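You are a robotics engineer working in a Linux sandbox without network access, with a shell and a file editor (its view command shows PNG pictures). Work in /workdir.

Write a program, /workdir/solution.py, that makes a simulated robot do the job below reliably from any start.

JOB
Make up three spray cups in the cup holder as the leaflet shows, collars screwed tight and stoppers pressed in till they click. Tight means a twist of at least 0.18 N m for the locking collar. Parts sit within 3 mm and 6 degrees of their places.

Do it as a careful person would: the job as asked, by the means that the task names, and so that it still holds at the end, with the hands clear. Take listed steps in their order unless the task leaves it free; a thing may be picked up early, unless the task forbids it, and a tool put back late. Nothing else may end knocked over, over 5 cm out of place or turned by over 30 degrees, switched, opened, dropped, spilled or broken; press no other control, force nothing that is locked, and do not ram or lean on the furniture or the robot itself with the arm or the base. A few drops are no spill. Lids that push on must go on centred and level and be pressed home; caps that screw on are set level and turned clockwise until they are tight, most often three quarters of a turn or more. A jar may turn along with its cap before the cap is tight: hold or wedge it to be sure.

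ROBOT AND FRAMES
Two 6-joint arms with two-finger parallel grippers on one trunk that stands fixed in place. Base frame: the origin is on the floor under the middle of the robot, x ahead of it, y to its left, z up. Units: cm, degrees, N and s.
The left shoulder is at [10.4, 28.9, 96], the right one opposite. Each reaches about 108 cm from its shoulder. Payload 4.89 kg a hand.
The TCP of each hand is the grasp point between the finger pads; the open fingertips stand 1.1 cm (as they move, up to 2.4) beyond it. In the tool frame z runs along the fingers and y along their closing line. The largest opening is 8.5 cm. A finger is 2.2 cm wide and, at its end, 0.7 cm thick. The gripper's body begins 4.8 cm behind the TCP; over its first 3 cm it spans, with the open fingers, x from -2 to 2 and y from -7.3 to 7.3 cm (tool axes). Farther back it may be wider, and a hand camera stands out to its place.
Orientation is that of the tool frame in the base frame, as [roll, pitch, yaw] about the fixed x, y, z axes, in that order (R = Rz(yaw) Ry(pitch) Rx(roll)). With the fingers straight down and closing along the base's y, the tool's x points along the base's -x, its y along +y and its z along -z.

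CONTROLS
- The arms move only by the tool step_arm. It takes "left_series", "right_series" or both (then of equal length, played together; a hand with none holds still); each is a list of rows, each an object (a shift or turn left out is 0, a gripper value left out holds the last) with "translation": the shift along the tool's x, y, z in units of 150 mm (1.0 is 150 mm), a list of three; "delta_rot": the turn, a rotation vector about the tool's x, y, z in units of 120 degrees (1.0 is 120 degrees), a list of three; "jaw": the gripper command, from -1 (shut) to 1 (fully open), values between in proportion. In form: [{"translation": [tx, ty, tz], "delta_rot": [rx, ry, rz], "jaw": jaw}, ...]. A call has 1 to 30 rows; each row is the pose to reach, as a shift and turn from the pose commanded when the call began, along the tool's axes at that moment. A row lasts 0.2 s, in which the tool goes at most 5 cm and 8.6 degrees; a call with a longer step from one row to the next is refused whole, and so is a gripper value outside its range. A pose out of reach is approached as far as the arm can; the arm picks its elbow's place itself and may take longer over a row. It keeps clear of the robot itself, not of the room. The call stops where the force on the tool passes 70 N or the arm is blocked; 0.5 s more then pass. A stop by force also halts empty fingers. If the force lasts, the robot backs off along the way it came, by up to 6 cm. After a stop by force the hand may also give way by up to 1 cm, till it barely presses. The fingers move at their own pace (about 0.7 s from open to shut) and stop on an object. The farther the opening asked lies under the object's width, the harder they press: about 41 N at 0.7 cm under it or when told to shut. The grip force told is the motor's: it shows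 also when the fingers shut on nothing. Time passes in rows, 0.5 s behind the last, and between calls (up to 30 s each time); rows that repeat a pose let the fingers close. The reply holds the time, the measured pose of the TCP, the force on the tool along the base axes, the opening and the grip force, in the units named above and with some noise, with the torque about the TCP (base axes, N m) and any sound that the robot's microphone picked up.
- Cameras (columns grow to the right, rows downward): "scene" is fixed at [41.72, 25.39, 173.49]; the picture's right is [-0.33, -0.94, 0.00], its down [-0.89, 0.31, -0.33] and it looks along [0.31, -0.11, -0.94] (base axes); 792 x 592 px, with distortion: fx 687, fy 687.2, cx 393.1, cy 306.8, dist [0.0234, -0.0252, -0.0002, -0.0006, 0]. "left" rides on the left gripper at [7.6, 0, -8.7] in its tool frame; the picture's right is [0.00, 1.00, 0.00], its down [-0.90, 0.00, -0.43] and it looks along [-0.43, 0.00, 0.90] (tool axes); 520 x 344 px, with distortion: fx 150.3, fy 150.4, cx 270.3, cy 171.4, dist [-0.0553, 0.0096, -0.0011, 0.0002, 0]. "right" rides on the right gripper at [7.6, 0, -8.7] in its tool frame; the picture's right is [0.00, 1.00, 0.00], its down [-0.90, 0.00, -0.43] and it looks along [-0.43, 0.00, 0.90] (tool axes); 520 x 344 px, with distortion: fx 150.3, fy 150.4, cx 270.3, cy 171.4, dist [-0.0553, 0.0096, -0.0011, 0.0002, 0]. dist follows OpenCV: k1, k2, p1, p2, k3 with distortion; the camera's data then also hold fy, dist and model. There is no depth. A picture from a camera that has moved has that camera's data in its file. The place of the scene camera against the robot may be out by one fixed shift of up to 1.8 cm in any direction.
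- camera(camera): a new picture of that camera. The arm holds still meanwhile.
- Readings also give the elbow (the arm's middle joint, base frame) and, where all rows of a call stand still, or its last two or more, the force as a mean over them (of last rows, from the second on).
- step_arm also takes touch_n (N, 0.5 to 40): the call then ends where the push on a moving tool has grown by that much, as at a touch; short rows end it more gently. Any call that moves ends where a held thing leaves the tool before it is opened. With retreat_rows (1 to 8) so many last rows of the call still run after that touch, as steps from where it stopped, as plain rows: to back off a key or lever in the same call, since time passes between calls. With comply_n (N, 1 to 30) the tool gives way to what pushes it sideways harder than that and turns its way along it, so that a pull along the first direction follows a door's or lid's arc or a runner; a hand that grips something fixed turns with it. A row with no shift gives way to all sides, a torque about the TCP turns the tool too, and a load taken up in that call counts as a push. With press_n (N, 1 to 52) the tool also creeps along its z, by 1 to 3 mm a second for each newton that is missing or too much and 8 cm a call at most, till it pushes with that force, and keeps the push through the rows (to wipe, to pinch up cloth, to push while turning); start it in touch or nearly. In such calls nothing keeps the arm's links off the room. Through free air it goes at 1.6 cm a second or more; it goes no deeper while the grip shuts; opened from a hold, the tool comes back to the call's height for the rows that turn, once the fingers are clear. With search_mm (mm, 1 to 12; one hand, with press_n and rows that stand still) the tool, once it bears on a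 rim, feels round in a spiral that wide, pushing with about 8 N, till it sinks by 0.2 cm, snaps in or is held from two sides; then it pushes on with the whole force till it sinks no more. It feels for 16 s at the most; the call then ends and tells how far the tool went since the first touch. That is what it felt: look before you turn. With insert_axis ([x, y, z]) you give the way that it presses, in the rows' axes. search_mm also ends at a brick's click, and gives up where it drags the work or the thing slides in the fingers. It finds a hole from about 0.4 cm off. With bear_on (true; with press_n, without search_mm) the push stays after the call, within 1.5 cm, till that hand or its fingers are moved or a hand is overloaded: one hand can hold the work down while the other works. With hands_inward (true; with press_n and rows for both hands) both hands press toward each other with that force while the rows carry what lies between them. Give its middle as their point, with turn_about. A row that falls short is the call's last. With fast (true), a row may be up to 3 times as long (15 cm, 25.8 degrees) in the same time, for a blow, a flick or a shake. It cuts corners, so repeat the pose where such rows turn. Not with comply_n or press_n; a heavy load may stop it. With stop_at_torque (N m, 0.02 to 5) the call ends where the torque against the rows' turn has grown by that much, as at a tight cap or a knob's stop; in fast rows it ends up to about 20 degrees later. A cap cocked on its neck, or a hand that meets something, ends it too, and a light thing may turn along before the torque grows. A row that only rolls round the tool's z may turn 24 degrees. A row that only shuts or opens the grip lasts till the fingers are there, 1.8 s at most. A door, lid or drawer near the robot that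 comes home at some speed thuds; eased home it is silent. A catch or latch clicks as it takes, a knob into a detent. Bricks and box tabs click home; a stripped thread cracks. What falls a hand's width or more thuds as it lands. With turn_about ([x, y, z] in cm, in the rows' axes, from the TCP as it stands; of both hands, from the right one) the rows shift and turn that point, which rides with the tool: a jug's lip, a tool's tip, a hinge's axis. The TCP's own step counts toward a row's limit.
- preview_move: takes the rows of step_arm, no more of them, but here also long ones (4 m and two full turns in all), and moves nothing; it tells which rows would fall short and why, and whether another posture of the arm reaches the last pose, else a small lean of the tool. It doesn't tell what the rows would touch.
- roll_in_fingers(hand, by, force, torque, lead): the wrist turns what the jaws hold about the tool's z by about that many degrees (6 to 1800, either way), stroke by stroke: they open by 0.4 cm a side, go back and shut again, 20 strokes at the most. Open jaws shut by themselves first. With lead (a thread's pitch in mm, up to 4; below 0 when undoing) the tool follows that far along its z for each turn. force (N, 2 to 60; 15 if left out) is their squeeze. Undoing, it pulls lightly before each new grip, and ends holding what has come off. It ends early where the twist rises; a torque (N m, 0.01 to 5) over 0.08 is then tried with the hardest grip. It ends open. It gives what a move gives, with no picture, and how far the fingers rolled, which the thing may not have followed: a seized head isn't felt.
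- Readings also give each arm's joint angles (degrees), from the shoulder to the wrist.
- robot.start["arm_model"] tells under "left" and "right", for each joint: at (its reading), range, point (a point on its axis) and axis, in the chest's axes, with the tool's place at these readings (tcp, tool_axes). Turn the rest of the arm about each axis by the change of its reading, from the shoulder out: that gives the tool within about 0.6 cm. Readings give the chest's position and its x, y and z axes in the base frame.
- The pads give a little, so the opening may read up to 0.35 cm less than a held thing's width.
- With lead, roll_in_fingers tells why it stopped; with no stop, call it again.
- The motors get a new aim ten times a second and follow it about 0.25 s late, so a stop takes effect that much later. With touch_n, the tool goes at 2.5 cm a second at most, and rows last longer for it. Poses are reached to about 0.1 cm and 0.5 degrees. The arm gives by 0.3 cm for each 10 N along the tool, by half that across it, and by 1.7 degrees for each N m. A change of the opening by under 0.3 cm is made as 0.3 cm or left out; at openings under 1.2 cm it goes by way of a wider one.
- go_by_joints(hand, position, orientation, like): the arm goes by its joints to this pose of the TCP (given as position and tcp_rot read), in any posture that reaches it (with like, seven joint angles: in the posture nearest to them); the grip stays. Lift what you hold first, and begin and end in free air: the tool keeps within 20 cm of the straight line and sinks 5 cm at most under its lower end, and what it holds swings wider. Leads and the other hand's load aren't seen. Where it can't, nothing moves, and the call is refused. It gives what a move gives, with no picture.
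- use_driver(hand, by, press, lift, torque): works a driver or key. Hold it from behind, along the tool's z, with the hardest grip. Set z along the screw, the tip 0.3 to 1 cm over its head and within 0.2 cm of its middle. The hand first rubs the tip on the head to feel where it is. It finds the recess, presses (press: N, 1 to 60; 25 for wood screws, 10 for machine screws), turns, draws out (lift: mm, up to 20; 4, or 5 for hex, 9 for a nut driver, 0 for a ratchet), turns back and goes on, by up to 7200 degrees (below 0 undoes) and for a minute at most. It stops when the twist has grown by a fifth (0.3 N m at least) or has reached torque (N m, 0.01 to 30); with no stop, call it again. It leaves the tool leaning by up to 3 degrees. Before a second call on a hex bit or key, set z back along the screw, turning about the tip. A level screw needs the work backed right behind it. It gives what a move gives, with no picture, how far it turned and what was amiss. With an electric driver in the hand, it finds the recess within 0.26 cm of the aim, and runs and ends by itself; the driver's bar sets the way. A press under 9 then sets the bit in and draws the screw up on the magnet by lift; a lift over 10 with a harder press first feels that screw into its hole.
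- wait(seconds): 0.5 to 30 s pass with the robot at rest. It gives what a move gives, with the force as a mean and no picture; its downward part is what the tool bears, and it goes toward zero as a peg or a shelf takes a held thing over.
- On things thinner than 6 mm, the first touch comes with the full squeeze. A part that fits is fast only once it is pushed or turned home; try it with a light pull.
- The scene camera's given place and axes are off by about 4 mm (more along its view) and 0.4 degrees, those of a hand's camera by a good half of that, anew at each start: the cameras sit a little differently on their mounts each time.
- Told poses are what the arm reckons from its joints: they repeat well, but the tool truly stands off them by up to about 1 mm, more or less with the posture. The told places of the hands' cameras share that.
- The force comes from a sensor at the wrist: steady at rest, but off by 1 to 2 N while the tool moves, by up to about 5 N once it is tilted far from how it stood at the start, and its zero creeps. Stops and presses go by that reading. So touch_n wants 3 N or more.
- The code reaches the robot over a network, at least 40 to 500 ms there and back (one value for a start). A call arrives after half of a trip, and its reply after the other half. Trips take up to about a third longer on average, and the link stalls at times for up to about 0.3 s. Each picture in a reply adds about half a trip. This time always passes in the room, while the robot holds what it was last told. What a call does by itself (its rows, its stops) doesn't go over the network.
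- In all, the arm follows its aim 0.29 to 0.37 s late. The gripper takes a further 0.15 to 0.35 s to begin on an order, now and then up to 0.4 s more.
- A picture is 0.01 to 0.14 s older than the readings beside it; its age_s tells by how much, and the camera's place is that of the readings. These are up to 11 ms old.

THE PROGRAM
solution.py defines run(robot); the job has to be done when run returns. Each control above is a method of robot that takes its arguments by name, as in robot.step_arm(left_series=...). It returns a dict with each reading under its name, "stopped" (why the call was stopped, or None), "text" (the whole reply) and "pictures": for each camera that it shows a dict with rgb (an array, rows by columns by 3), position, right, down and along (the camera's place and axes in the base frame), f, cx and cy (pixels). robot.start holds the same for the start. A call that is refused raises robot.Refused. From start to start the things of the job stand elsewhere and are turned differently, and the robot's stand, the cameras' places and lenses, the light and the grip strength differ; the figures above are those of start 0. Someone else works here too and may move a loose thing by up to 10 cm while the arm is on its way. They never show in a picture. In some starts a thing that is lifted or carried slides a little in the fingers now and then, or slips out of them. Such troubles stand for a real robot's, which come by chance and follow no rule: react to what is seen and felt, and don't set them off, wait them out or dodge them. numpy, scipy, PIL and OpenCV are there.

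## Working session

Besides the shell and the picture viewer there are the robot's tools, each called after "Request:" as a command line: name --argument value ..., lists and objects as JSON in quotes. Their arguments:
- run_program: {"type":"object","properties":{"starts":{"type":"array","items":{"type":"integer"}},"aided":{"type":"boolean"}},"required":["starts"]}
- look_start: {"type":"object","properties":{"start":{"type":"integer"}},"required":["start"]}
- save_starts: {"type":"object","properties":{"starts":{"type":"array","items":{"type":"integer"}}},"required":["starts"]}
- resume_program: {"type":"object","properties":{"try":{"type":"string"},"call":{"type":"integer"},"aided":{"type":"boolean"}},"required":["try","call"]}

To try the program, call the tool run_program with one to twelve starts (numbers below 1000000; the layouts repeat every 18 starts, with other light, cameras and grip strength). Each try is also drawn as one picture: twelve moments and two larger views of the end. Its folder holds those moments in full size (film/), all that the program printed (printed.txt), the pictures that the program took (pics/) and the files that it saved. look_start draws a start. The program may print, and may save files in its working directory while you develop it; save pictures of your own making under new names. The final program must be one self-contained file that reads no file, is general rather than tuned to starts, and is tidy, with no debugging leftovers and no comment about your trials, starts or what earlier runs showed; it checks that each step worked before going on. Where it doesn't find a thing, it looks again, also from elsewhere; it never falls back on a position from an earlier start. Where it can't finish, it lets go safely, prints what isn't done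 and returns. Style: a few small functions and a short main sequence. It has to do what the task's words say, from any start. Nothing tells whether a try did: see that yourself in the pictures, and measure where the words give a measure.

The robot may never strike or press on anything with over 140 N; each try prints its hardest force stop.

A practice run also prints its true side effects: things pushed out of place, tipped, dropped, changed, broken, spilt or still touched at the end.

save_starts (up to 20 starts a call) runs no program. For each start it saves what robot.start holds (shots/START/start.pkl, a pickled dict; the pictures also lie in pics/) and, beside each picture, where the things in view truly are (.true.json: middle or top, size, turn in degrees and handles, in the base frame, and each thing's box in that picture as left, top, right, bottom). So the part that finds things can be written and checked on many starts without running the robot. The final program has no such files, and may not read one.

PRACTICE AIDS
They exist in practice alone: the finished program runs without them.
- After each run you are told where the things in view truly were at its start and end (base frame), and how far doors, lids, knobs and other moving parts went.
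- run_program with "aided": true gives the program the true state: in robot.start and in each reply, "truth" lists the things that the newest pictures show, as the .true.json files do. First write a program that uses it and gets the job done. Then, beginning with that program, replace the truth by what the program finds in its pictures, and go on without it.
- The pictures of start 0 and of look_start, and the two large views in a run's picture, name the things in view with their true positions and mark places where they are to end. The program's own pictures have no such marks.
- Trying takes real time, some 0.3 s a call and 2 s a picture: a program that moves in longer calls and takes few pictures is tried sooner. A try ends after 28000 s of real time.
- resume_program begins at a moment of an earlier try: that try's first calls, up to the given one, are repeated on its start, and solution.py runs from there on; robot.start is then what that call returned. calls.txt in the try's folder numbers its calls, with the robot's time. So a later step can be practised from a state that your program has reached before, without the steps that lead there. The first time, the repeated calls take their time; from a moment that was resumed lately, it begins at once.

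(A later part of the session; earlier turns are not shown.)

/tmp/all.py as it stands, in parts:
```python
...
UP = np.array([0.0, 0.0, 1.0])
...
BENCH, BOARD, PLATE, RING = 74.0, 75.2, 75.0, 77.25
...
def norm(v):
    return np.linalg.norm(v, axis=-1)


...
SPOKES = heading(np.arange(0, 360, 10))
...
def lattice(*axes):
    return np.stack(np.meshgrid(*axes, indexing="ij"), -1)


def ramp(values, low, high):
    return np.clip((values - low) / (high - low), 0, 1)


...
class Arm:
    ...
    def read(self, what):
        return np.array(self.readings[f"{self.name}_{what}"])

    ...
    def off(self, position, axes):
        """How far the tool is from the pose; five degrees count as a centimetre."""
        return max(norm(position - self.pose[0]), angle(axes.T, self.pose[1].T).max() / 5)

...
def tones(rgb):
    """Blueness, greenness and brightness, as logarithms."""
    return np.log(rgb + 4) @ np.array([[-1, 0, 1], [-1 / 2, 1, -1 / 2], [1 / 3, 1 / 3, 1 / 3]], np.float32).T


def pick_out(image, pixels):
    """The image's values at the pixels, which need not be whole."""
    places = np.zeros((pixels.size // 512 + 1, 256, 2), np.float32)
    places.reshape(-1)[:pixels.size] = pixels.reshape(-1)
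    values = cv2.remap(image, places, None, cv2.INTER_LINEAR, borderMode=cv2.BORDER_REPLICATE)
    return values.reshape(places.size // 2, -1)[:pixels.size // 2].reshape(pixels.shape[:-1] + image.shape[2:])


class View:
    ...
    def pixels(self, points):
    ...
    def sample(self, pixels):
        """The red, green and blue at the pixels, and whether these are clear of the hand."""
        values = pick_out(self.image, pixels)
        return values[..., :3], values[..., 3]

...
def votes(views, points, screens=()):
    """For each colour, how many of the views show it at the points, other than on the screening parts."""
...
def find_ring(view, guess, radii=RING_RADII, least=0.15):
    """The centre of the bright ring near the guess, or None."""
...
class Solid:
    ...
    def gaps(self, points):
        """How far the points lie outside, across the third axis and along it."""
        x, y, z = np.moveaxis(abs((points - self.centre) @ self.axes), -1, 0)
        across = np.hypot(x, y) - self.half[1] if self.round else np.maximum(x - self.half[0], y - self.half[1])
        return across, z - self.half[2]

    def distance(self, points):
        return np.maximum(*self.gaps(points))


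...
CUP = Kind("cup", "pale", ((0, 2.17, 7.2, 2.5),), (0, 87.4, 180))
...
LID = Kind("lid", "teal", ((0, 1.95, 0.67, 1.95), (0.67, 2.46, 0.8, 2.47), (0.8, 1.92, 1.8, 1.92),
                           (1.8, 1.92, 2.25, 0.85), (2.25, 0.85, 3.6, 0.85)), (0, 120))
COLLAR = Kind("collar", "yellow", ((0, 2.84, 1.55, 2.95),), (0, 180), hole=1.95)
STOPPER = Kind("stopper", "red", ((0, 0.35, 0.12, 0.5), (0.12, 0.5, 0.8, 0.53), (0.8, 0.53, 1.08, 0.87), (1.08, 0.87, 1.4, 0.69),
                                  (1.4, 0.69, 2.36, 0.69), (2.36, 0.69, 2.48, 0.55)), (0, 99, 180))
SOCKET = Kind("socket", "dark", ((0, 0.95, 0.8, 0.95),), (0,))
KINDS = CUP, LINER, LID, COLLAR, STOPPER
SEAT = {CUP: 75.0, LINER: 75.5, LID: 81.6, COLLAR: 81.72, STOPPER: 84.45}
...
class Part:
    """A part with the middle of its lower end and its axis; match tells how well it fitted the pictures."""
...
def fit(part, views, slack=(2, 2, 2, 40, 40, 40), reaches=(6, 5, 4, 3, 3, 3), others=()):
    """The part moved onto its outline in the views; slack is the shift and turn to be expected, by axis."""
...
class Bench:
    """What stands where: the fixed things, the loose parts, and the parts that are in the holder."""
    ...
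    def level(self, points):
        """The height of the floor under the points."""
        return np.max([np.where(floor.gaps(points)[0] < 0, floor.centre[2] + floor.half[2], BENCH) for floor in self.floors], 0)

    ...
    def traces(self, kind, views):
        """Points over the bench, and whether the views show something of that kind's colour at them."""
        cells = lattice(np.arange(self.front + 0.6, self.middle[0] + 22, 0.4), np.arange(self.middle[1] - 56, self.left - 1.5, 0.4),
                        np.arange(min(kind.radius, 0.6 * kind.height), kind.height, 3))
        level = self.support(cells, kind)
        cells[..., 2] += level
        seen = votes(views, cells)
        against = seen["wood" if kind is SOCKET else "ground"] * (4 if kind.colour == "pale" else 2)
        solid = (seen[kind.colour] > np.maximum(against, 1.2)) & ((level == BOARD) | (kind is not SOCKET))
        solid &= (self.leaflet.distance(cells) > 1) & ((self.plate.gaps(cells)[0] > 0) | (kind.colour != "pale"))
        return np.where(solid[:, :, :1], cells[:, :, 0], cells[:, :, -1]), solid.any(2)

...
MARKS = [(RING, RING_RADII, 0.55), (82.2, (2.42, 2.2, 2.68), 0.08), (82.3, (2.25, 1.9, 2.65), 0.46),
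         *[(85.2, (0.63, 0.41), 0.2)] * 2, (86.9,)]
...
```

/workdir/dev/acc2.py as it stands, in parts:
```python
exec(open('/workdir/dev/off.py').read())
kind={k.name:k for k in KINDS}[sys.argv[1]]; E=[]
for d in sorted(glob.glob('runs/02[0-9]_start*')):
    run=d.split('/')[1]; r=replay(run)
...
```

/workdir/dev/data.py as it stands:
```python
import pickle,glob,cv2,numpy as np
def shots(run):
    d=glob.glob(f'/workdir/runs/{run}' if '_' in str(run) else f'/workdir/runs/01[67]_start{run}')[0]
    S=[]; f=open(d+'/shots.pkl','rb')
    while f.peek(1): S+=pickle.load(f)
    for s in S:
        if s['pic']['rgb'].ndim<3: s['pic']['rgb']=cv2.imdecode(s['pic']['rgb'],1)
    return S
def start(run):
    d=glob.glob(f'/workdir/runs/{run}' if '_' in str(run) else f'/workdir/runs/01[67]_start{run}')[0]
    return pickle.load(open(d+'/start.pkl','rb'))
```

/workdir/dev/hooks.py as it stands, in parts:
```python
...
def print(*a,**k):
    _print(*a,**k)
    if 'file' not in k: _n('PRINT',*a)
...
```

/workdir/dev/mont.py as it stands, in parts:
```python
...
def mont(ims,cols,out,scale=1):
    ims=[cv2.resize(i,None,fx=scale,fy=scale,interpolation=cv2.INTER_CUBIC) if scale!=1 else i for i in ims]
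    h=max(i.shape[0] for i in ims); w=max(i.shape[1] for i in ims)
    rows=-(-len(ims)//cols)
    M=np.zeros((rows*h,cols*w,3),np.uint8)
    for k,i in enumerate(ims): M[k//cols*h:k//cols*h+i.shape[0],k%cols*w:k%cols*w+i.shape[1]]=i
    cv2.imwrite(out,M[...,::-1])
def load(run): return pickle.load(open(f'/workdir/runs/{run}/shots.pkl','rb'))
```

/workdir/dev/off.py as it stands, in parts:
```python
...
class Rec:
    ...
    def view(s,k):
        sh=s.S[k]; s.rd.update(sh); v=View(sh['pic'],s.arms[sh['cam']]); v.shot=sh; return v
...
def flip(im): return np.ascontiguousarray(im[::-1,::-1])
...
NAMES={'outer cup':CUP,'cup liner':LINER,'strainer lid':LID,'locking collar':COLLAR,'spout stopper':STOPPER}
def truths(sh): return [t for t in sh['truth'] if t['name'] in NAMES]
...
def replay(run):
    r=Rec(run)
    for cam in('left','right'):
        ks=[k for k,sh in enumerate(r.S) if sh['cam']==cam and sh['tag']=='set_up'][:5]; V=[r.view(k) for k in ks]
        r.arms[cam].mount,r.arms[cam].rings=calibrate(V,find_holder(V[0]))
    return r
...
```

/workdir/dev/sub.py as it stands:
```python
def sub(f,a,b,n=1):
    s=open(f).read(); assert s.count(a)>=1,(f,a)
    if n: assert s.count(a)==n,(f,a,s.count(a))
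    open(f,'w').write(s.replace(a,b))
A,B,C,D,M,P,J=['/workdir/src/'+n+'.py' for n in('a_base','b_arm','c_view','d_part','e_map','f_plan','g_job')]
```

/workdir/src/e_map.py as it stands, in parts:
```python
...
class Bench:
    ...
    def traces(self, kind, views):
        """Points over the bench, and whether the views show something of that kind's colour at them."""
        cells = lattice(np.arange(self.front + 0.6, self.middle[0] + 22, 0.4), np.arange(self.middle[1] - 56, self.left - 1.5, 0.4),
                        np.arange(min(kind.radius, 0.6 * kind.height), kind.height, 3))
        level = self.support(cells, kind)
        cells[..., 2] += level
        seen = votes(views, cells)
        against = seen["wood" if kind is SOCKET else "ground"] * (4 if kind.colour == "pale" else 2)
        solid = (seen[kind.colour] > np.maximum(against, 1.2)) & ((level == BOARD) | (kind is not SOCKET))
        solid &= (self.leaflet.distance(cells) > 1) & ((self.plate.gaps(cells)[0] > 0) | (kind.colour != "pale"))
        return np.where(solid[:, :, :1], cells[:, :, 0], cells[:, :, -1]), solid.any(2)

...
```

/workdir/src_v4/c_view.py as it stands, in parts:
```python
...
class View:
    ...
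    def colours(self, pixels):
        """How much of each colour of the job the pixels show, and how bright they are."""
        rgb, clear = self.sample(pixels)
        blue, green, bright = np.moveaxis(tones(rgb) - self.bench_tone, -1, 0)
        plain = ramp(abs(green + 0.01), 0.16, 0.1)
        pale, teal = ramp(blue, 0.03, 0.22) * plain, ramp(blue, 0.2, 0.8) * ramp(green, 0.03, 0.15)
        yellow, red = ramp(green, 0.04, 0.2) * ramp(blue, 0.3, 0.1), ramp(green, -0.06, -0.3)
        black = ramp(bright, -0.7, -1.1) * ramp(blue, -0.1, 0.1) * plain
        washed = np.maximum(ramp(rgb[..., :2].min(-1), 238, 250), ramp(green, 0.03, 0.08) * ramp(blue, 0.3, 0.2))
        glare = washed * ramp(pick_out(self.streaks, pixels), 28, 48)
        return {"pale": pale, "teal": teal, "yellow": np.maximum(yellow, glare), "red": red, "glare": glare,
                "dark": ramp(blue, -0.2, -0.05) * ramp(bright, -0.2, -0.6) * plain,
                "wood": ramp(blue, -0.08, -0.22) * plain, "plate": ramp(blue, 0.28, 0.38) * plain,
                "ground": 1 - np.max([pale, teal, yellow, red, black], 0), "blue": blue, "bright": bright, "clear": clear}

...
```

View /workdir/pics/a.png

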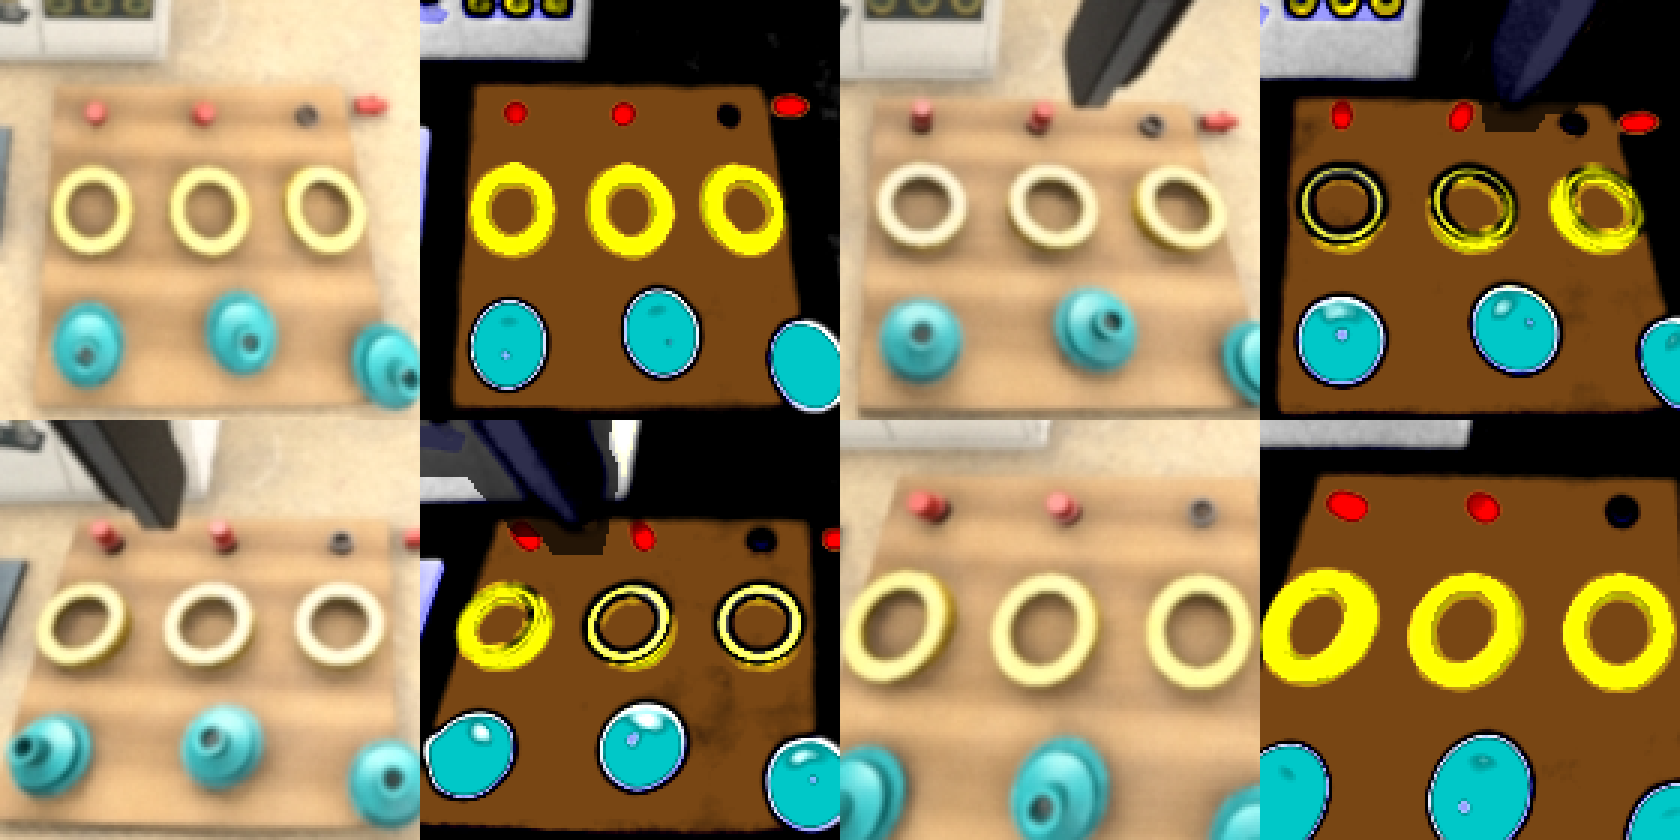

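```bash
cd /workdir && cat > /tmp/v2.py <<'E'
exec(open('/workdir/dev/off.py').read())
ims=[]
for run in ('027_start272','027_start266','022_start115'):
    r=replay(run); A=[r.view(k) for k in range(18) if k not in (1,2,3,4,10,11,12,13)]
    b=Bench(r.arms['left'].rings,A); kind=CUP
    for h in (2.5,4.5,6):
        cells = lattice(np.arange(b.front + 0.6, b.middle[0] + 22, 0.4), np.arange(b.middle[1] - 56, b.left - 1.5, 0.4),[0])[:,:,0]
        cells[...,2]=b.level(cells)+h; seen=votes(A,cells)
        solid=(seen['pale']>np.maximum(4*seen['ground'],1.2))
        ok=(b.leaflet.distance(cells)>1)&(b.plate.gaps(cells)[0]>0)
        im=np.dstack([solid*255,solid*ok*255,seen['pale']/(seen['pale']+seen['ground']+.5)*255]).astype(np.uint8)
        ims.append(cv2.resize(flip(im),None,fx=2,fy=2,interpolation=cv2.INTER_NEAREST))
mont(ims,3,'pics/a.png')
E
python /tmp/v2.py
```

```text
(no output)
```

View /workdir/pics/a.png

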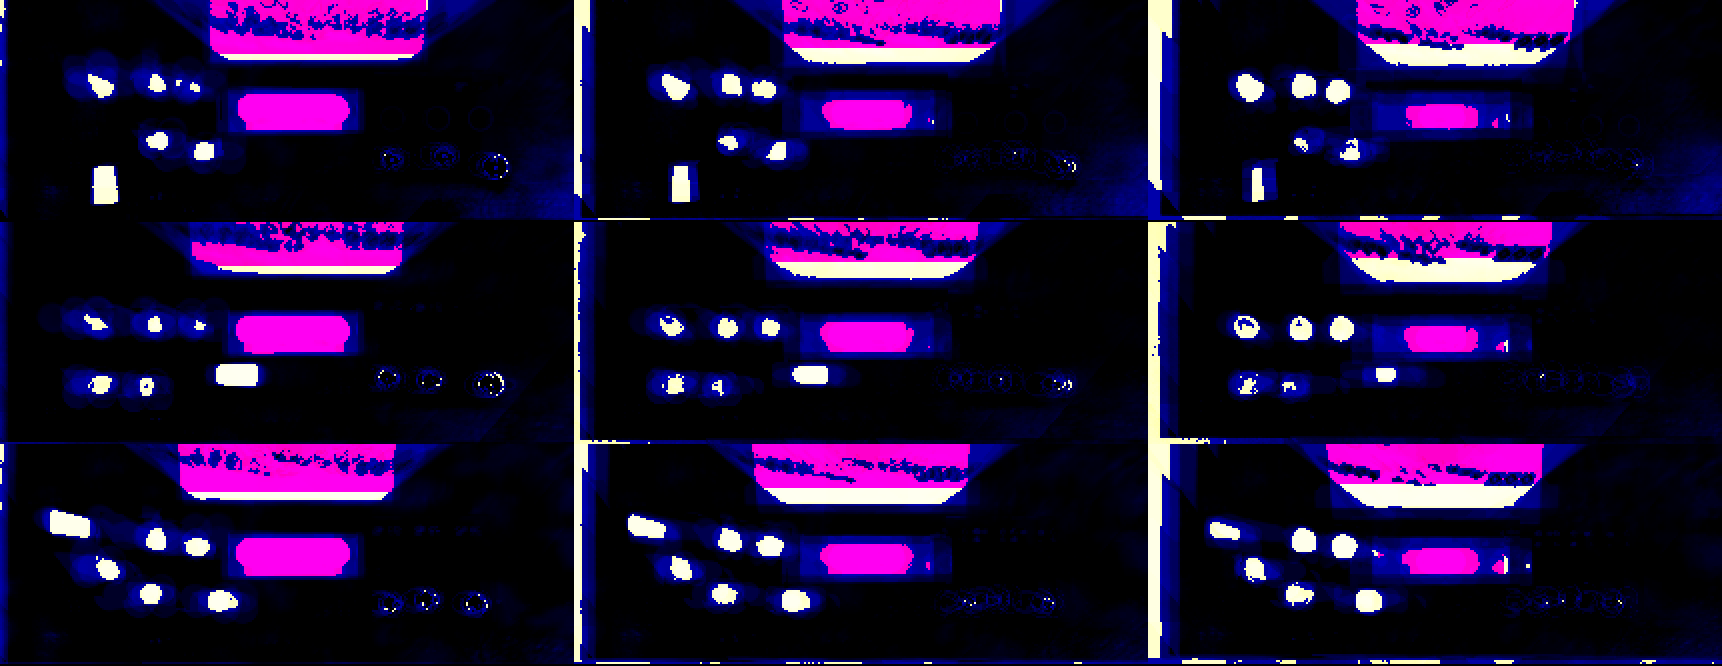

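```bash
cd /workdir && cat > /tmp/p1.py <<'E'
exec(open('/workdir/dev/sub.py').read())
sub(M,'''kind.height), kind.height, 3))''','''kind.height), kind.height, 2.5))''')
sub(M,'''        solid &= (self.leaflet.distance(cells) > 1) & ((self.plate.gaps(cells)[0] > 0) | (kind.colour != "pale"))
''','''        solid &= np.minimum(self.leaflet.distance(cells), self.wall.distance(cells)) > 1 + 5 * np.arange(cells.shape[2])
        solid &= (self.plate.gaps(cells)[0] > 0) | (kind.colour != "pale")
''')
E
python /tmp/p1.py && python dev/det.py 027_start272 027_start266
cat > /tmp/v1.py <<'E'
exec(open('/workdir/dev/off.py').read())
r=replay('027_start272'); A=[r.view(k) for k in range(18) if k not in (1,2,3,4,10,11,12,13)]
for v in A[5:]:
    c=np.array([66.3,-24.5,76.75])
    for rad in (1.2,2.0,2.2,2.45,2.7,2.9,3.6):
        px=v.pixels(c+rad*SPOKES); rgb,cl=v.sample(px); t=tones(rgb)-v.bench_tone
        print(rad,np.median(rgb,0),np.median(t,0),np.median(pick_out(v.streaks,px)),end=' | ')
        if rad in (2.2,3.6): print()
    print()
E
python /tmp/v1.py
```

```text
027_start272 front -22.5 wall 60.0 leaf 11.0 [-25.6  16.2] boards [[21.4, 25.0], [16.6, 24.3]] t 0.2 13.3 sock 5 MB 287
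    MISSED locking collar [66.3, -24.5, 76.0] 0
027_start266 front -23.0 wall 60.0 leaf 12.8 [-21.6  20.2] boards [[24.8, 21.6], [24.2, 17.2]] t 0.3 13.2 sock 4 MB 451
1.2 [166.7  132.16  90.22] [-0.33  0.02 -0.56] 7.4954166 | 2.0 [221.01 205.14 132.11] [-0.24  0.13 -0.19] 70.134384 | 2.2 [248.21 240.98 157.32] [-0.17  0.14 -0.05] 99.199066 | 
2.45 [254.37 252.05 167.62] [-0.14  0.15 -0.01] 107.940506 | 2.7 [250.67 243.52 159.92] [-0.16  0.14 -0.04] 104.16245 | 2.9 [232.37 213.16 137.63] [-0.25  0.12 -0.16] 75.856 | 3.6 [198.7  158.63 109.58] [-0.31  0.02 -0.38] 11.417018 | 

1.2 [152.53 122.44  85.76] [-0.28  0.02 -0.63] 15.098906 | 2.0 [206.69 192.22 150.05] [-0.08  0.04 -0.2 ] 65.777916 | 2.2 [240.2  230.63 181.65] [ 0.01  0.03 -0.02] 101.16198 | 
2.45 [252.81 244.5  200.21] [0.04 0.03 0.03] 114.79715 | 2.7 [247.49 233.01 187.41] [-0.    0.03 -0.01] 99.062 | 2.9 [227.87 203.19 156.53] [-0.09  0.04 -0.14] 73.34859 | 3.6 [205.65 165.39 120.27] [-0.26  0.01 -0.32] 15.771825 | 

1.2 [146.16 117.03  81.74] [-0.29  0.01 -0.67] 6.0534687 | 2.0 [227.03 209.82 170.2 ] [-0.01  0.01 -0.1 ] 78.91168 | 2.2 [249.14 239.32 204.48] [0.08 0.02 0.03] 114.331635 | 
2.45 [253.23 249.5  213.97] [0.1  0.01 0.06] 121.15384 | 2.7 [250.3  236.62 199.58] [0.06 0.01 0.02] 95.013374 | 2.9 [235.51 212.44 169.97] [-0.05  0.01 -0.08] 71.75616 | 3.6 [208.18 169.47 124.65] [-0.24  0.   -0.3 ] 10.392359 | 

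1.2 [153.55 120.91  83.52] [-0.32  0.01 -0.64] 13.290781 | 2.0 [222.15 203.35 134.26] [-0.21  0.11 -0.2 ] 73.48757 | 2.2 [249.08 238.46 165.39] [-0.12  0.12 -0.04] 110.2771 | 
2.45 [254.76 252.03 175.52] [-0.09  0.12  0.01] 120.29072 | 2.7 [252.02 241.35 163.97] [-0.14  0.11 -0.03] 103.75368 | 2.9 [236.86 214.06 138.44] [-0.25  0.1  -0.14] 71.95973 | 3.6 [194.59 154.75 107.9 ] [-0.31  0.01 -0.4 ] 4.7941756 | 

1.2 [164.7  129.73  89.72] [-0.32  0.02 -0.57] 16.576809 | 2.0 [217.48 199.65 123.11] [-0.25  0.14 -0.24] 66.83243 | 2.2 [251.09 245.84 159.4 ] [-0.16  0.14 -0.04] 107.91276 | 
2.45 [254.79 253.8  167.68] [-0.14  0.15 -0.01] 116.87514 | 2.7 [252.95 248.24 160.71] [-0.17  0.15 -0.03] 108.40556 | 2.9 [233.13 213.64 131.42] [-0.27  0.13 -0.17] 67.8019 | 3.6 [193.27 154.06 107.37] [-0.3   0.01 -0.4 ] 3.9039412 | 
```

```bash
cd /workdir && cat > /tmp/p1.py <<'E'
exec(open('/workdir/dev/sub.py').read())
sub(C,'''        washed = np.maximum(ramp(rgb[..., :2].min(-1), 238, 250), ramp(green, 0.03, 0.08) * ramp(blue, 0.3, 0.2))
        glare = washed * ramp(pick_out(self.streaks, pixels), 28, 48)
''','''        streak = pick_out(self.streaks, pixels)
        washed = np.maximum(ramp(rgb[..., :2].min(-1), 238, 250), ramp(green, 0.03, 0.08) * ramp(blue, 0.3, 0.2))
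        glare = np.maximum(washed * ramp(streak, 28, 48), ramp(streak, 45, 85) * ramp(blue, 0.2, 0.12) * ramp(bright, -0.35, -0.15))
''')
sub(M,'''        against = seen["wood" if kind is SOCKET else "ground"] * (4 if kind.colour == "pale" else 2)
        solid = (seen[kind.colour] > np.maximum(against, 1.2)) & ((level == BOARD) | (kind is not SOCKET))
''','''        against = {"pale": 2 * seen["ground"], "yellow": seen["ground"] - seen["glare"], "dark": seen["wood"]}
        solid = seen[kind.colour] > np.maximum(2 * against.get(kind.colour, seen["ground"]), 1.2)
        solid &= (level == BOARD) | (kind is not SOCKET)
''')
E
python /tmp/p1.py && python dev/det.py 027_start272 && (SRC=src_v4 python dev/acc2.py collar > /tmp/a1 2>&1 & python dev/acc2.py collar > /tmp/a2 2>&1; wait; cat /tmp/a1 /tmp/a2)
```

```text
027_start272 front -22.5 wall 60.0 leaf 11.0 [-25.6  16.2] boards [[21.4, 25.0], [16.6, 24.3]] t 0.4 12.9 sock 5 MB 285
022_start121 373 [ 0.12  0.06 -0.22  0.16  0.46]
022_start121 525 [ 0.14  0.04 -0.18  0.19  0.5 ]
022_start121 640 [ 0.15  0.05 -0.21  0.19  0.47]
src_v4 112 mean [-0.01 -0.01 -0.01  0.17  0.82] sd [0.08 0.07 0.05 0.07 0.08] median abs [0.06 0.06 0.02 0.15 0.84]
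src 112 mean [-0.01 -0.01 -0.01  0.16  0.82] sd [0.08 0.07 0.05 0.07 0.07] median abs [0.06 0.06 0.02 0.16 0.83]
```

```bash
cd /workdir && grep -l search_mm runs/*/log.txt | head; grep -h search_mm runs/*/log.txt | cut -c1-420 | head -20; grep -n "PLAN collar" -A40 runs/027_start251/log.txt | grep "#" | cut -c1-170 | head -70
```

```text
389:# t777 c315 PLAN collar [ 80.81 -33.47  75.97] 0 right lean 15 h 0.55 tw 0 cost 2.6 | tilt 15 roll -54 -> [83.15 12.58 82.5 ] tilt 15 roll -34 
395-# t802 c320 approach True 0.64 err [ 0.11 -0.04  0.09] tilt 0/0
400-# t812 c324 picked 0.0 27.0
407-# t820 c330 load err [0.02 0.07 0.15] tilt 0/0
409-# t828 c331 lowered short 0.95 F [-0.9  0.   0.8] BLOCKED
413-# t831 c334 load err [-0.05  0.    0.12] tilt 0/0
415-# t834 c335 lowered short 0.97 F [-1.6 -0.2  0.4] BLOCKED
419-# t837 c338 load err [-0.01  0.07  0.14] tilt 0/0
421-# t840 c339 lowered short 1.0 F [-1.2 -0.3  0.8] BLOCKED
425-# t843 c342 load err [-0.02  0.05  0.14] tilt 0/0
427-# t847 c343 lowered short 0.51 F [-1.1  0.1  0. ] BLOCKED
484:# t977 c391 PLAN collar [ 81.06 -24.67  75.98] 0 right lean 15 h 0.55 tw 0 cost 2.0 | tilt 15 roll -40 -> [83.26  3.77 82.5 ] tilt 15 roll -40 
490-# t994 c396 PRINT collar 2: a part is no longer where it was
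518-# t1046 c423 FOUND cup:0 liner:0 lid:0 collar:2 stopper:3 sock 1 minmatch 0.53
522-# t1063 c426 sight right 1 3 [ 0.23 -0.17] 0.45 err [ 0.23 -0.12 -0.  ] tilt 0/0
523:# t1063 c426 PLAN collar [ 86.12 -29.33  75.97] 0 right lean 15 h 0.55 tw 180 cost 2.5 | tilt 15 roll 77 -> [83.23  3.78 82.5 ] tilt 15 roll 140 
528-# t1081 c430 approach True 0.59 err [ 0.13  0.02 -0.01] tilt 0/0
533-# t1091 c434 picked -0.1 20.4
540-# t1099 c440 load err [-0.11 -0.05 -0.05] tilt 0/0
542-# t1106 c441 lowered short 0.83 F [-1.2  0.   0.9] BLOCKED
546-# t1109 c444 load err [-0.11 -0.02 -0.03] tilt 0/0
548-# t1112 c445 lowered short 0.87 F [-2.  -0.3  0.9] BLOCKED
552-# t1115 c448 load err [-0.12 -0.07  0.01] tilt 0/0
554-# t1118 c449 lowered short 0.85 F [-1.1 -0.6  0.6] BLOCKED
558-# t1121 c452 load err [-0.15 -0.03  0.03] tilt 0/0
560-# t1124 c453 lowered short 0.85 F [-1.1  0.1  0.6] BLOCKED
639:# t1247 c516 PLAN collar [ 86.23 -29.28  75.96] 0 right lean 15 h 0.55 tw 0 cost 2.2 | tilt 15 roll -95 -> [83.29  3.73 82.5 ] tilt 15 roll -40 
645-# t1266 c521 approach True 0.62 err [ 0.11 -0.05  0.07] tilt 0/0
650-# t1276 c525 picked 0.03 26.7
657-# t1284 c531 load err [-0.03 -0.07  0.08] tilt 0/0
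659-# t1291 c532 lowered short 0.93 F [-1.5 -1.1  1.2] BLOCKED
663-# t1294 c535 load err [-0.08 -0.13  0.12] tilt 0/0
665-# t1297 c536 lowered short 0.94 F [-1.5 -0.1  0.3] BLOCKED
669-# t1300 c539 load err [-0.02 -0.06  0.12] tilt 0/0
671-# t1303 c540 lowered short 0.92 F [-1.8 -0.5  1.2] BLOCKED
675-# t1306 c543 load err [-0.01 -0.08  0.1 ] tilt 0/0
677-# t1309 c544 lowered short 0.84 F [-2.3 -0.4  0.2] BLOCKED
757:# t1437 c608 PLAN collar [ 86.39 -29.25  75.96] 0 right lean 15 h 0.55 tw 0 cost 2.2 | tilt 15 roll -97 -> [83.31  3.72 82.5 ] tilt 15 roll -40 
763-# t1456 c613 approach True 0.59 err [ 0.09 -0.02  0.06] tilt 0/0
768-# t1466 c617 picked 0.03 26.8
775-# t1474 c623 load err [-0.08 -0.07  0.06] tilt 0/0
777-# t1481 c624 lowered short 0.94 F [-2.1 -0.2  0.9] BLOCKED
781-# t1484 c627 load err [-0.03 -0.03  0.09] tilt 0/1
783-# t1487 c628 lowered short 0.94 F [-2.  -0.2  0.5] BLOCKED
787-# t1490 c631 load err [-0.01 -0.14  0.16] tilt 0/0
789-# t1493 c632 lowered short 0.93 F [-2.2 -0.7  0.9] BLOCKED
793-# t1496 c635 load err [-0.04 -0.1   0.14] tilt 0/1
795-# t1499 c636 lowered short 0.82 F [-2.1 -0.2  0.7] BLOCKED
875:# t1627 c700 PLAN collar [ 81.35 -15.81  76.04] 4 right lean 15 h 0.55 tw 0 cost 2.0 | tilt 18 roll -8 -> [83.28  3.7  82.5 ] tilt 15 roll -40 
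880-# t1640 c704 approach True 0.83 err [ 0.13 -0.04  0.09] tilt 0/0
885-# t1649 c708 picked 0.03 27.1
892-# t1657 c714 load err [0.01 0.13 0.09] tilt 0/0
894-# t1664 c715 lowered short 0.93 F [-1.8 -0.5  0.4] BLOCKED
898-# t1667 c718 load err [0.03 0.16 0.13] tilt 0/0
900-# t1670 c719 lowered short 0.96 F [-2.3 -0.2  0.7] BLOCKED
904-# t1673 c722 load err [0.   0.08 0.12] tilt 0/0
906-# t1676 c723 lowered short 0.93 F [-1.6 -0.7 -0.3] BLOCKED
910-# t1680 c726 load err [-0.02  0.12  0.12] tilt 0/0
912-# t1683 c727 lowered short 0.78 F [-1.7  0.  -1.4] BLOCKED
991:# t1805 c790 PLAN collar [ 86.46 -29.29  75.97] 0 right lean 15 h 0.55 tw 0 cost 2.2 | tilt 15 roll -89 -> [83.27  3.67 82.5 ] tilt 15 roll -40 
997-# t1825 c795 approach True 0.58 err [ 0.04 -0.05  0.04] tilt 0/0
1002-# t1834 c799 picked -0.1 20.8
1009-# t1842 c805 load err [-0.01  0.03  0.01] tilt 0/1
1011-# t1850 c806 lowered short 0.91 F [-2.3 -0.8 -0.1] BLOCKED
1015-# t1853 c809 load err [-0.09 -0.06  0.07] tilt 0/1
1017-# t1856 c810 lowered short 0.91 F [-2. -1.  1.] BLOCKED
1021-# t1859 c813 load err [-0.01 -0.08  0.01] tilt 0/1
1023-# t1862 c814 lowered short 0.91 F [-2.3  0.   0.7] BLOCKED
1027-# t1865 c817 load err [-0.01  0.02  0.08] tilt 0/1
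1029-# t1868 c818 lowered short 0.52 F [-2.4 -0.7  0.1] BLOCKED
```

```bash
cd /workdir && cat > dev/sights.py <<'E'
exec(open('/workdir/dev/off.py').read())
R=[]
for d in sorted(glob.glob('runs/02[0-9]_start*')):
    run=d.split('/')[1]; r=replay(run)
    if 'truth' not in r.S[0]: continue
    for k,sh in enumerate(r.S):
        if sh['tag']!='sight': continue
        v=r.view(k); arm=r.arms[sh['cam']]; i=norm(arm.rings[:,:2]-v.position[:2]).argmin(); ring=arm.rings[i]
        T={NAMES[t['name']]:t for t in truths(sh) if norm(np.subtract(t['centre'],ring)[:2])<.45 and t['tilt']<5}
        if not T: continue
        kind=max(T,key=KINDS.index); n=KINDS.index(kind)+1
        if kind is STOPPER: continue
        if kind is COLLAR and LID not in T: continue
        c=np.array(T[LID if n>2 else kind]['centre'])[:2]
        h,*mark=MARKS[n]; e=np.r_[ring[:2],h]
        if abs(v.position[2]-h-14)>3: continue
        a=find_ring(v,e,*mark)
        if a is None: continue
        p=fit(Part(kind,np.r_[ring[:2],SEAT[kind]-(.3 if kind is COLLAR else 0)],UP),[v],(1,1,.01,.1,.1,.1),(3,3,3))
        R.append((run,sh['cam'],i,n,ring[:2]-c,a[:2]-c,p.foot[:2]-c,p.match,v.position[:2]-ring[:2],v.position[2]-h))
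pickle.dump(R,open('/tmp/sights.pkl','wb'))
for cam in ('left','right'):
  for n in (1,2,3,4):
    X=[x for x in R if x[3]==n and x[1]==cam]
    if X: print(cam,n,len(X),*[f"{nm} {np.mean([x[j] for x in X],0)} sd {np.std([x[j] for x in X],0)} |" for nm,j in(('ring',4),('mark',5),('fit',6))],np.mean([x[7] for x in X]).round(2))
E
python dev/sights.py
```

```text
left 1 293 ring [-0.01  0.01] sd [0.08 0.09] | mark [0.01 0.01] sd [0.07 0.06] | fit [0.02 0.02] sd [0.17 0.07] | 0.1
left 2 121 ring [-0.01  0.  ] sd [0.09 0.09] | mark [0.01 0.02] sd [0.06 0.07] | fit [0.03 0.01] sd [0.16 0.08] | 0.1
left 3 23 ring [-0.13  0.07] sd [0.11 0.13] | mark [0.03 0.02] sd [0.05 0.06] | fit [0.01 0.01] sd [0.07 0.11] | 0.91
left 4 70 ring [-0.03  0.01] sd [0.11 0.12] | mark [ 0.03 -0.  ] sd [0.05 0.07] | fit [0. 0.] sd [0.06 0.09] | 0.62
right 1 59 ring [0.03 0.06] sd [0.09 0.08] | mark [0.07 0.04] sd [0.08 0.07] | fit [0.05 0.03] sd [0.2  0.09] | 0.07
right 2 129 ring [-0.   -0.03] sd [0.12 0.11] | mark [ 0.02 -0.01] sd [0.08 0.08] | fit [ 0.04 -0.03] sd [0.21 0.1 ] | 0.1
right 3 250 ring [-0.03 -0.03] sd [0.12 0.11] | mark [ 0.06 -0.05] sd [0.11 0.08] | fit [ 0.03 -0.01] sd [0.09 0.07] | 0.93
right 4 135 ring [-0.01 -0.01] sd [0.11 0.09] | mark [ 0.06 -0.02] sd [0.11 0.09] | fit [0.02 0.01] sd [0.1  0.09] | 0.68
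```

```bash
cd /workdir && cat > /tmp/s2.py <<'E'
import pickle,numpy as np
np.set_printoptions(precision=2,suppress=True,linewidth=200)
R=pickle.load(open('/tmp/sights.pkl','rb'))
for run in sorted({x[0] for x in R}):
    X=[x for x in R if x[0]==run and x[1]=='right' and x[3]==3]; Y=[x for x in R if x[0]==run and x[1]=='right' and x[3]<3]
    if X and Y: print(run[4:],len(X),'L12 mark',np.mean([x[5] for x in Y],0),'| L3 ring',np.mean([x[4] for x in X],0),'mark',np.mean([x[5] for x in X],0),np.std([x[5] for x in X],0),'fit',np.mean([x[6] for x in X],0),np.std([x[6] for x in X],0))
D=np.array([x[5]-x[6] for x in R if x[3]==3]); print(D.mean(0),D.std(0))
E
python /tmp/s2.py
```

```text
start51 6 L12 mark [0.03 0.12] | L3 ring [-0.07  0.01] mark [-0.04  0.09] [0.03 0.04] fit [-0.05  0.09] [0.03 0.02]
start52 7 L12 mark [-0.03 -0.13] | L3 ring [-0.06  0.03] mark [-0.08 -0.13] [0.04 0.02] fit [-0.07 -0.03] [0.03 0.13]
start53 6 L12 mark [-0.07  0.01] | L3 ring [-0.16 -0.02] mark [-0.04 -0.05] [0.02 0.05] fit [-0.07 -0.01] [0.02 0.05]
start56 6 L12 mark [-0.05  0.06] | L3 ring [-0.12 -0.11] mark [-0.09  0.02] [0.03 0.04] fit [-0.1   0.03] [0.02 0.02]
start58 6 L12 mark [0.12 0.08] | L3 ring [-0.02  0.05] mark [0.12 0.04] [0.02 0.03] fit [0.1  0.08] [0.01 0.03]
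start59 6 L12 mark [-0.   -0.03] | L3 ring [-0.11 -0.15] mark [ 0.   -0.12] [0.01 0.02] fit [-0.03 -0.09] [0.02 0.02]
start61 6 L12 mark [ 0.16 -0.01] | L3 ring [ 0.07 -0.01] mark [ 0.16 -0.02] [0.02 0.02] fit [ 0.16 -0.  ] [0.04 0.01]
start62 6 L12 mark [-0.01 -0.09] | L3 ring [-0.05 -0.12] mark [ 0.05 -0.14] [0.02 0.04] fit [ 0.01 -0.09] [0.02 0.03]
start66 6 L12 mark [ 0.03 -0.1 ] | L3 ring [ 0.09 -0.04] mark [ 0.07 -0.11] [0.03 0.03] fit [ 0.07 -0.07] [0.03 0.04]
start67 7 L12 mark [-0.03  0.11] | L3 ring [-0.14 -0.05] mark [-0.05  0.1 ] [0.02 0.02] fit [-0.06  0.09] [0.   0.02]
start101 6 L12 mark [0.09 0.04] | L3 ring [0.06 0.03] mark [ 0.13 -0.  ] [0.02 0.02] fit [0.09 0.01] [0.02 0.02]
start102 6 L12 mark [-0.04  0.02] | L3 ring [-0.14  0.  ] mark [-0.01  0.03] [0.03 0.05] fit [-0.01  0.07] [0.03 0.05]
start103 4 L12 mark [-0.    0.08] | L3 ring [-0.08  0.06] mark [-0.01  0.  ] [0.03 0.03] fit [-0.    0.02] [0.02 0.02]
start104 6 L12 mark [0.16 0.05] | L3 ring [-0.01 -0.  ] mark [0.15 0.06] [0.03 0.07] fit [0.14 0.07] [0.03 0.06]
start105 6 L12 mark [-0.    0.01] | L3 ring [-0.09  0.05] mark [ 0.04 -0.02] [0.02 0.05] fit [0.01 0.01] [0.02 0.04]
start107 6 L12 mark [-0.06 -0.  ] | L3 ring [-0.02 -0.07] mark [ 0.03 -0.  ] [0.03 0.  ] fit [0.01 0.01] [0.03 0.01]
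start110 5 L12 mark [-0.02 -0.04] | L3 ring [-0.14 -0.18] mark [ 0.04 -0.12] [0.04 0.03] fit [-0.01 -0.07] [0.01 0.02]
start111 3 L12 mark [-0.12 -0.03] | L3 ring [-0.18 -0.05] mark [-0.07 -0.01] [0.01 0.05] fit [-0.09  0.01] [0.01 0.03]
start100 6 L12 mark [0.15 0.03] | L3 ring [0.08 0.09] mark [0.2  0.04] [0.03 0.01] fit [0.09 0.07] [0.02 0.02]
start112 8 L12 mark [-0.09 -0.09] | L3 ring [-0.11 -0.05] mark [-0.1  -0.06] [0.06 0.03] fit [-0.12 -0.04] [0.06 0.03]
start113 6 L12 mark [ 0.02 -0.04] | L3 ring [ 0.  -0.2] mark [ 0.05 -0.06] [0.01 0.03] fit [ 0.02 -0.05] [0.02 0.02]
start114 6 L12 mark [-0.12 -0.05] | L3 ring [-0.13  0.11] mark [-0.13 -0.03] [0.01 0.02] fit [-0.12 -0.  ] [0.01 0.02]
start115 6 L12 mark [0.03 0.11] | L3 ring [-0.11 -0.06] mark [0.01 0.04] [0.03 0.05] fit [-0.    0.07] [0.01 0.04]
start116 8 L12 mark [-0.01 -0.08] | L3 ring [-0.03 -0.11] mark [ 0.01 -0.07] [0.02 0.04] fit [-0.02 -0.05] [0.03 0.04]
start117 6 L12 mark [-0.01 -0.06] | L3 ring [ 0.03 -0.18] mark [ 0.05 -0.09] [0.05 0.04] fit [ 0.02 -0.06] [0.04 0.05]
start118 6 L12 mark [ 0.12 -0.12] | L3 ring [ 0.06 -0.02] mark [ 0.17 -0.14] [0.04 0.04] fit [ 0.13 -0.12] [0.02 0.03]
start120 6 L12 mark [ 0.02 -0.01] | L3 ring [0.09 0.02] mark [0.11 0.  ] [0.04 0.01] fit [0.07 0.05] [0.06 0.02]
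start121 11 L12 mark [0.07 0.03] | L3 ring [0.08 0.05] mark [0.16 0.01] [0.02 0.04] fit [0.12 0.01] [0.03 0.03]
start122 6 L12 mark [-0.01 -0.09] | L3 ring [-0.01 -0.09] mark [ 0.07 -0.11] [0.03 0.04] fit [-0.02 -0.04] [0.03 0.05]
start119 15 L12 mark [ 0.03 -0.05] | L3 ring [-0.03 -0.16] mark [ 0.03 -0.16] [0.03 0.02] fit [ 0.02 -0.12] [0.03 0.02]
start22 6 L12 mark [ 0.04 -0.09] | L3 ring [-0.02 -0.05] mark [ 0.03 -0.11] [0.05 0.04] fit [ 0.01 -0.09] [0.03 0.03]
start230 6 L12 mark [ 0.08 -0.07] | L3 ring [0.08 0.04] mark [ 0.12 -0.09] [0.02 0.07] fit [ 0.08 -0.06] [0.03 0.05]
start234 6 L12 mark [0.   0.04] | L3 ring [-0.18 -0.02] mark [-0.08  0.  ] [0.02 0.03] fit [-0.03  0.05] [0.02 0.03]
start251 19 L12 mark [ 0.08 -0.04] | L3 ring [-0.02  0.02] mark [ 0.24 -0.13] [0.04 0.03] fit [ 0.13 -0.04] [0.02 0.02]
start265 6 L12 mark [-0.05  0.15] | L3 ring [-0.2  -0.07] mark [-0.07  0.09] [0.02 0.06] fit [-0.14  0.08] [0.03 0.02]
start270 7 L12 mark [ 0.12 -0.13] | L3 ring [ 0.14 -0.02] mark [ 0.17 -0.14] [0.04 0.03] fit [ 0.15 -0.1 ] [0.06 0.04]
start7 6 L12 mark [0.11 0.01] | L3 ring [0.1 0.1] mark [ 0.2  -0.03] [0.02 0.03] fit [0.11 0.02] [0.01 0.03]
[ 0.03 -0.03] [0.04 0.05]
```

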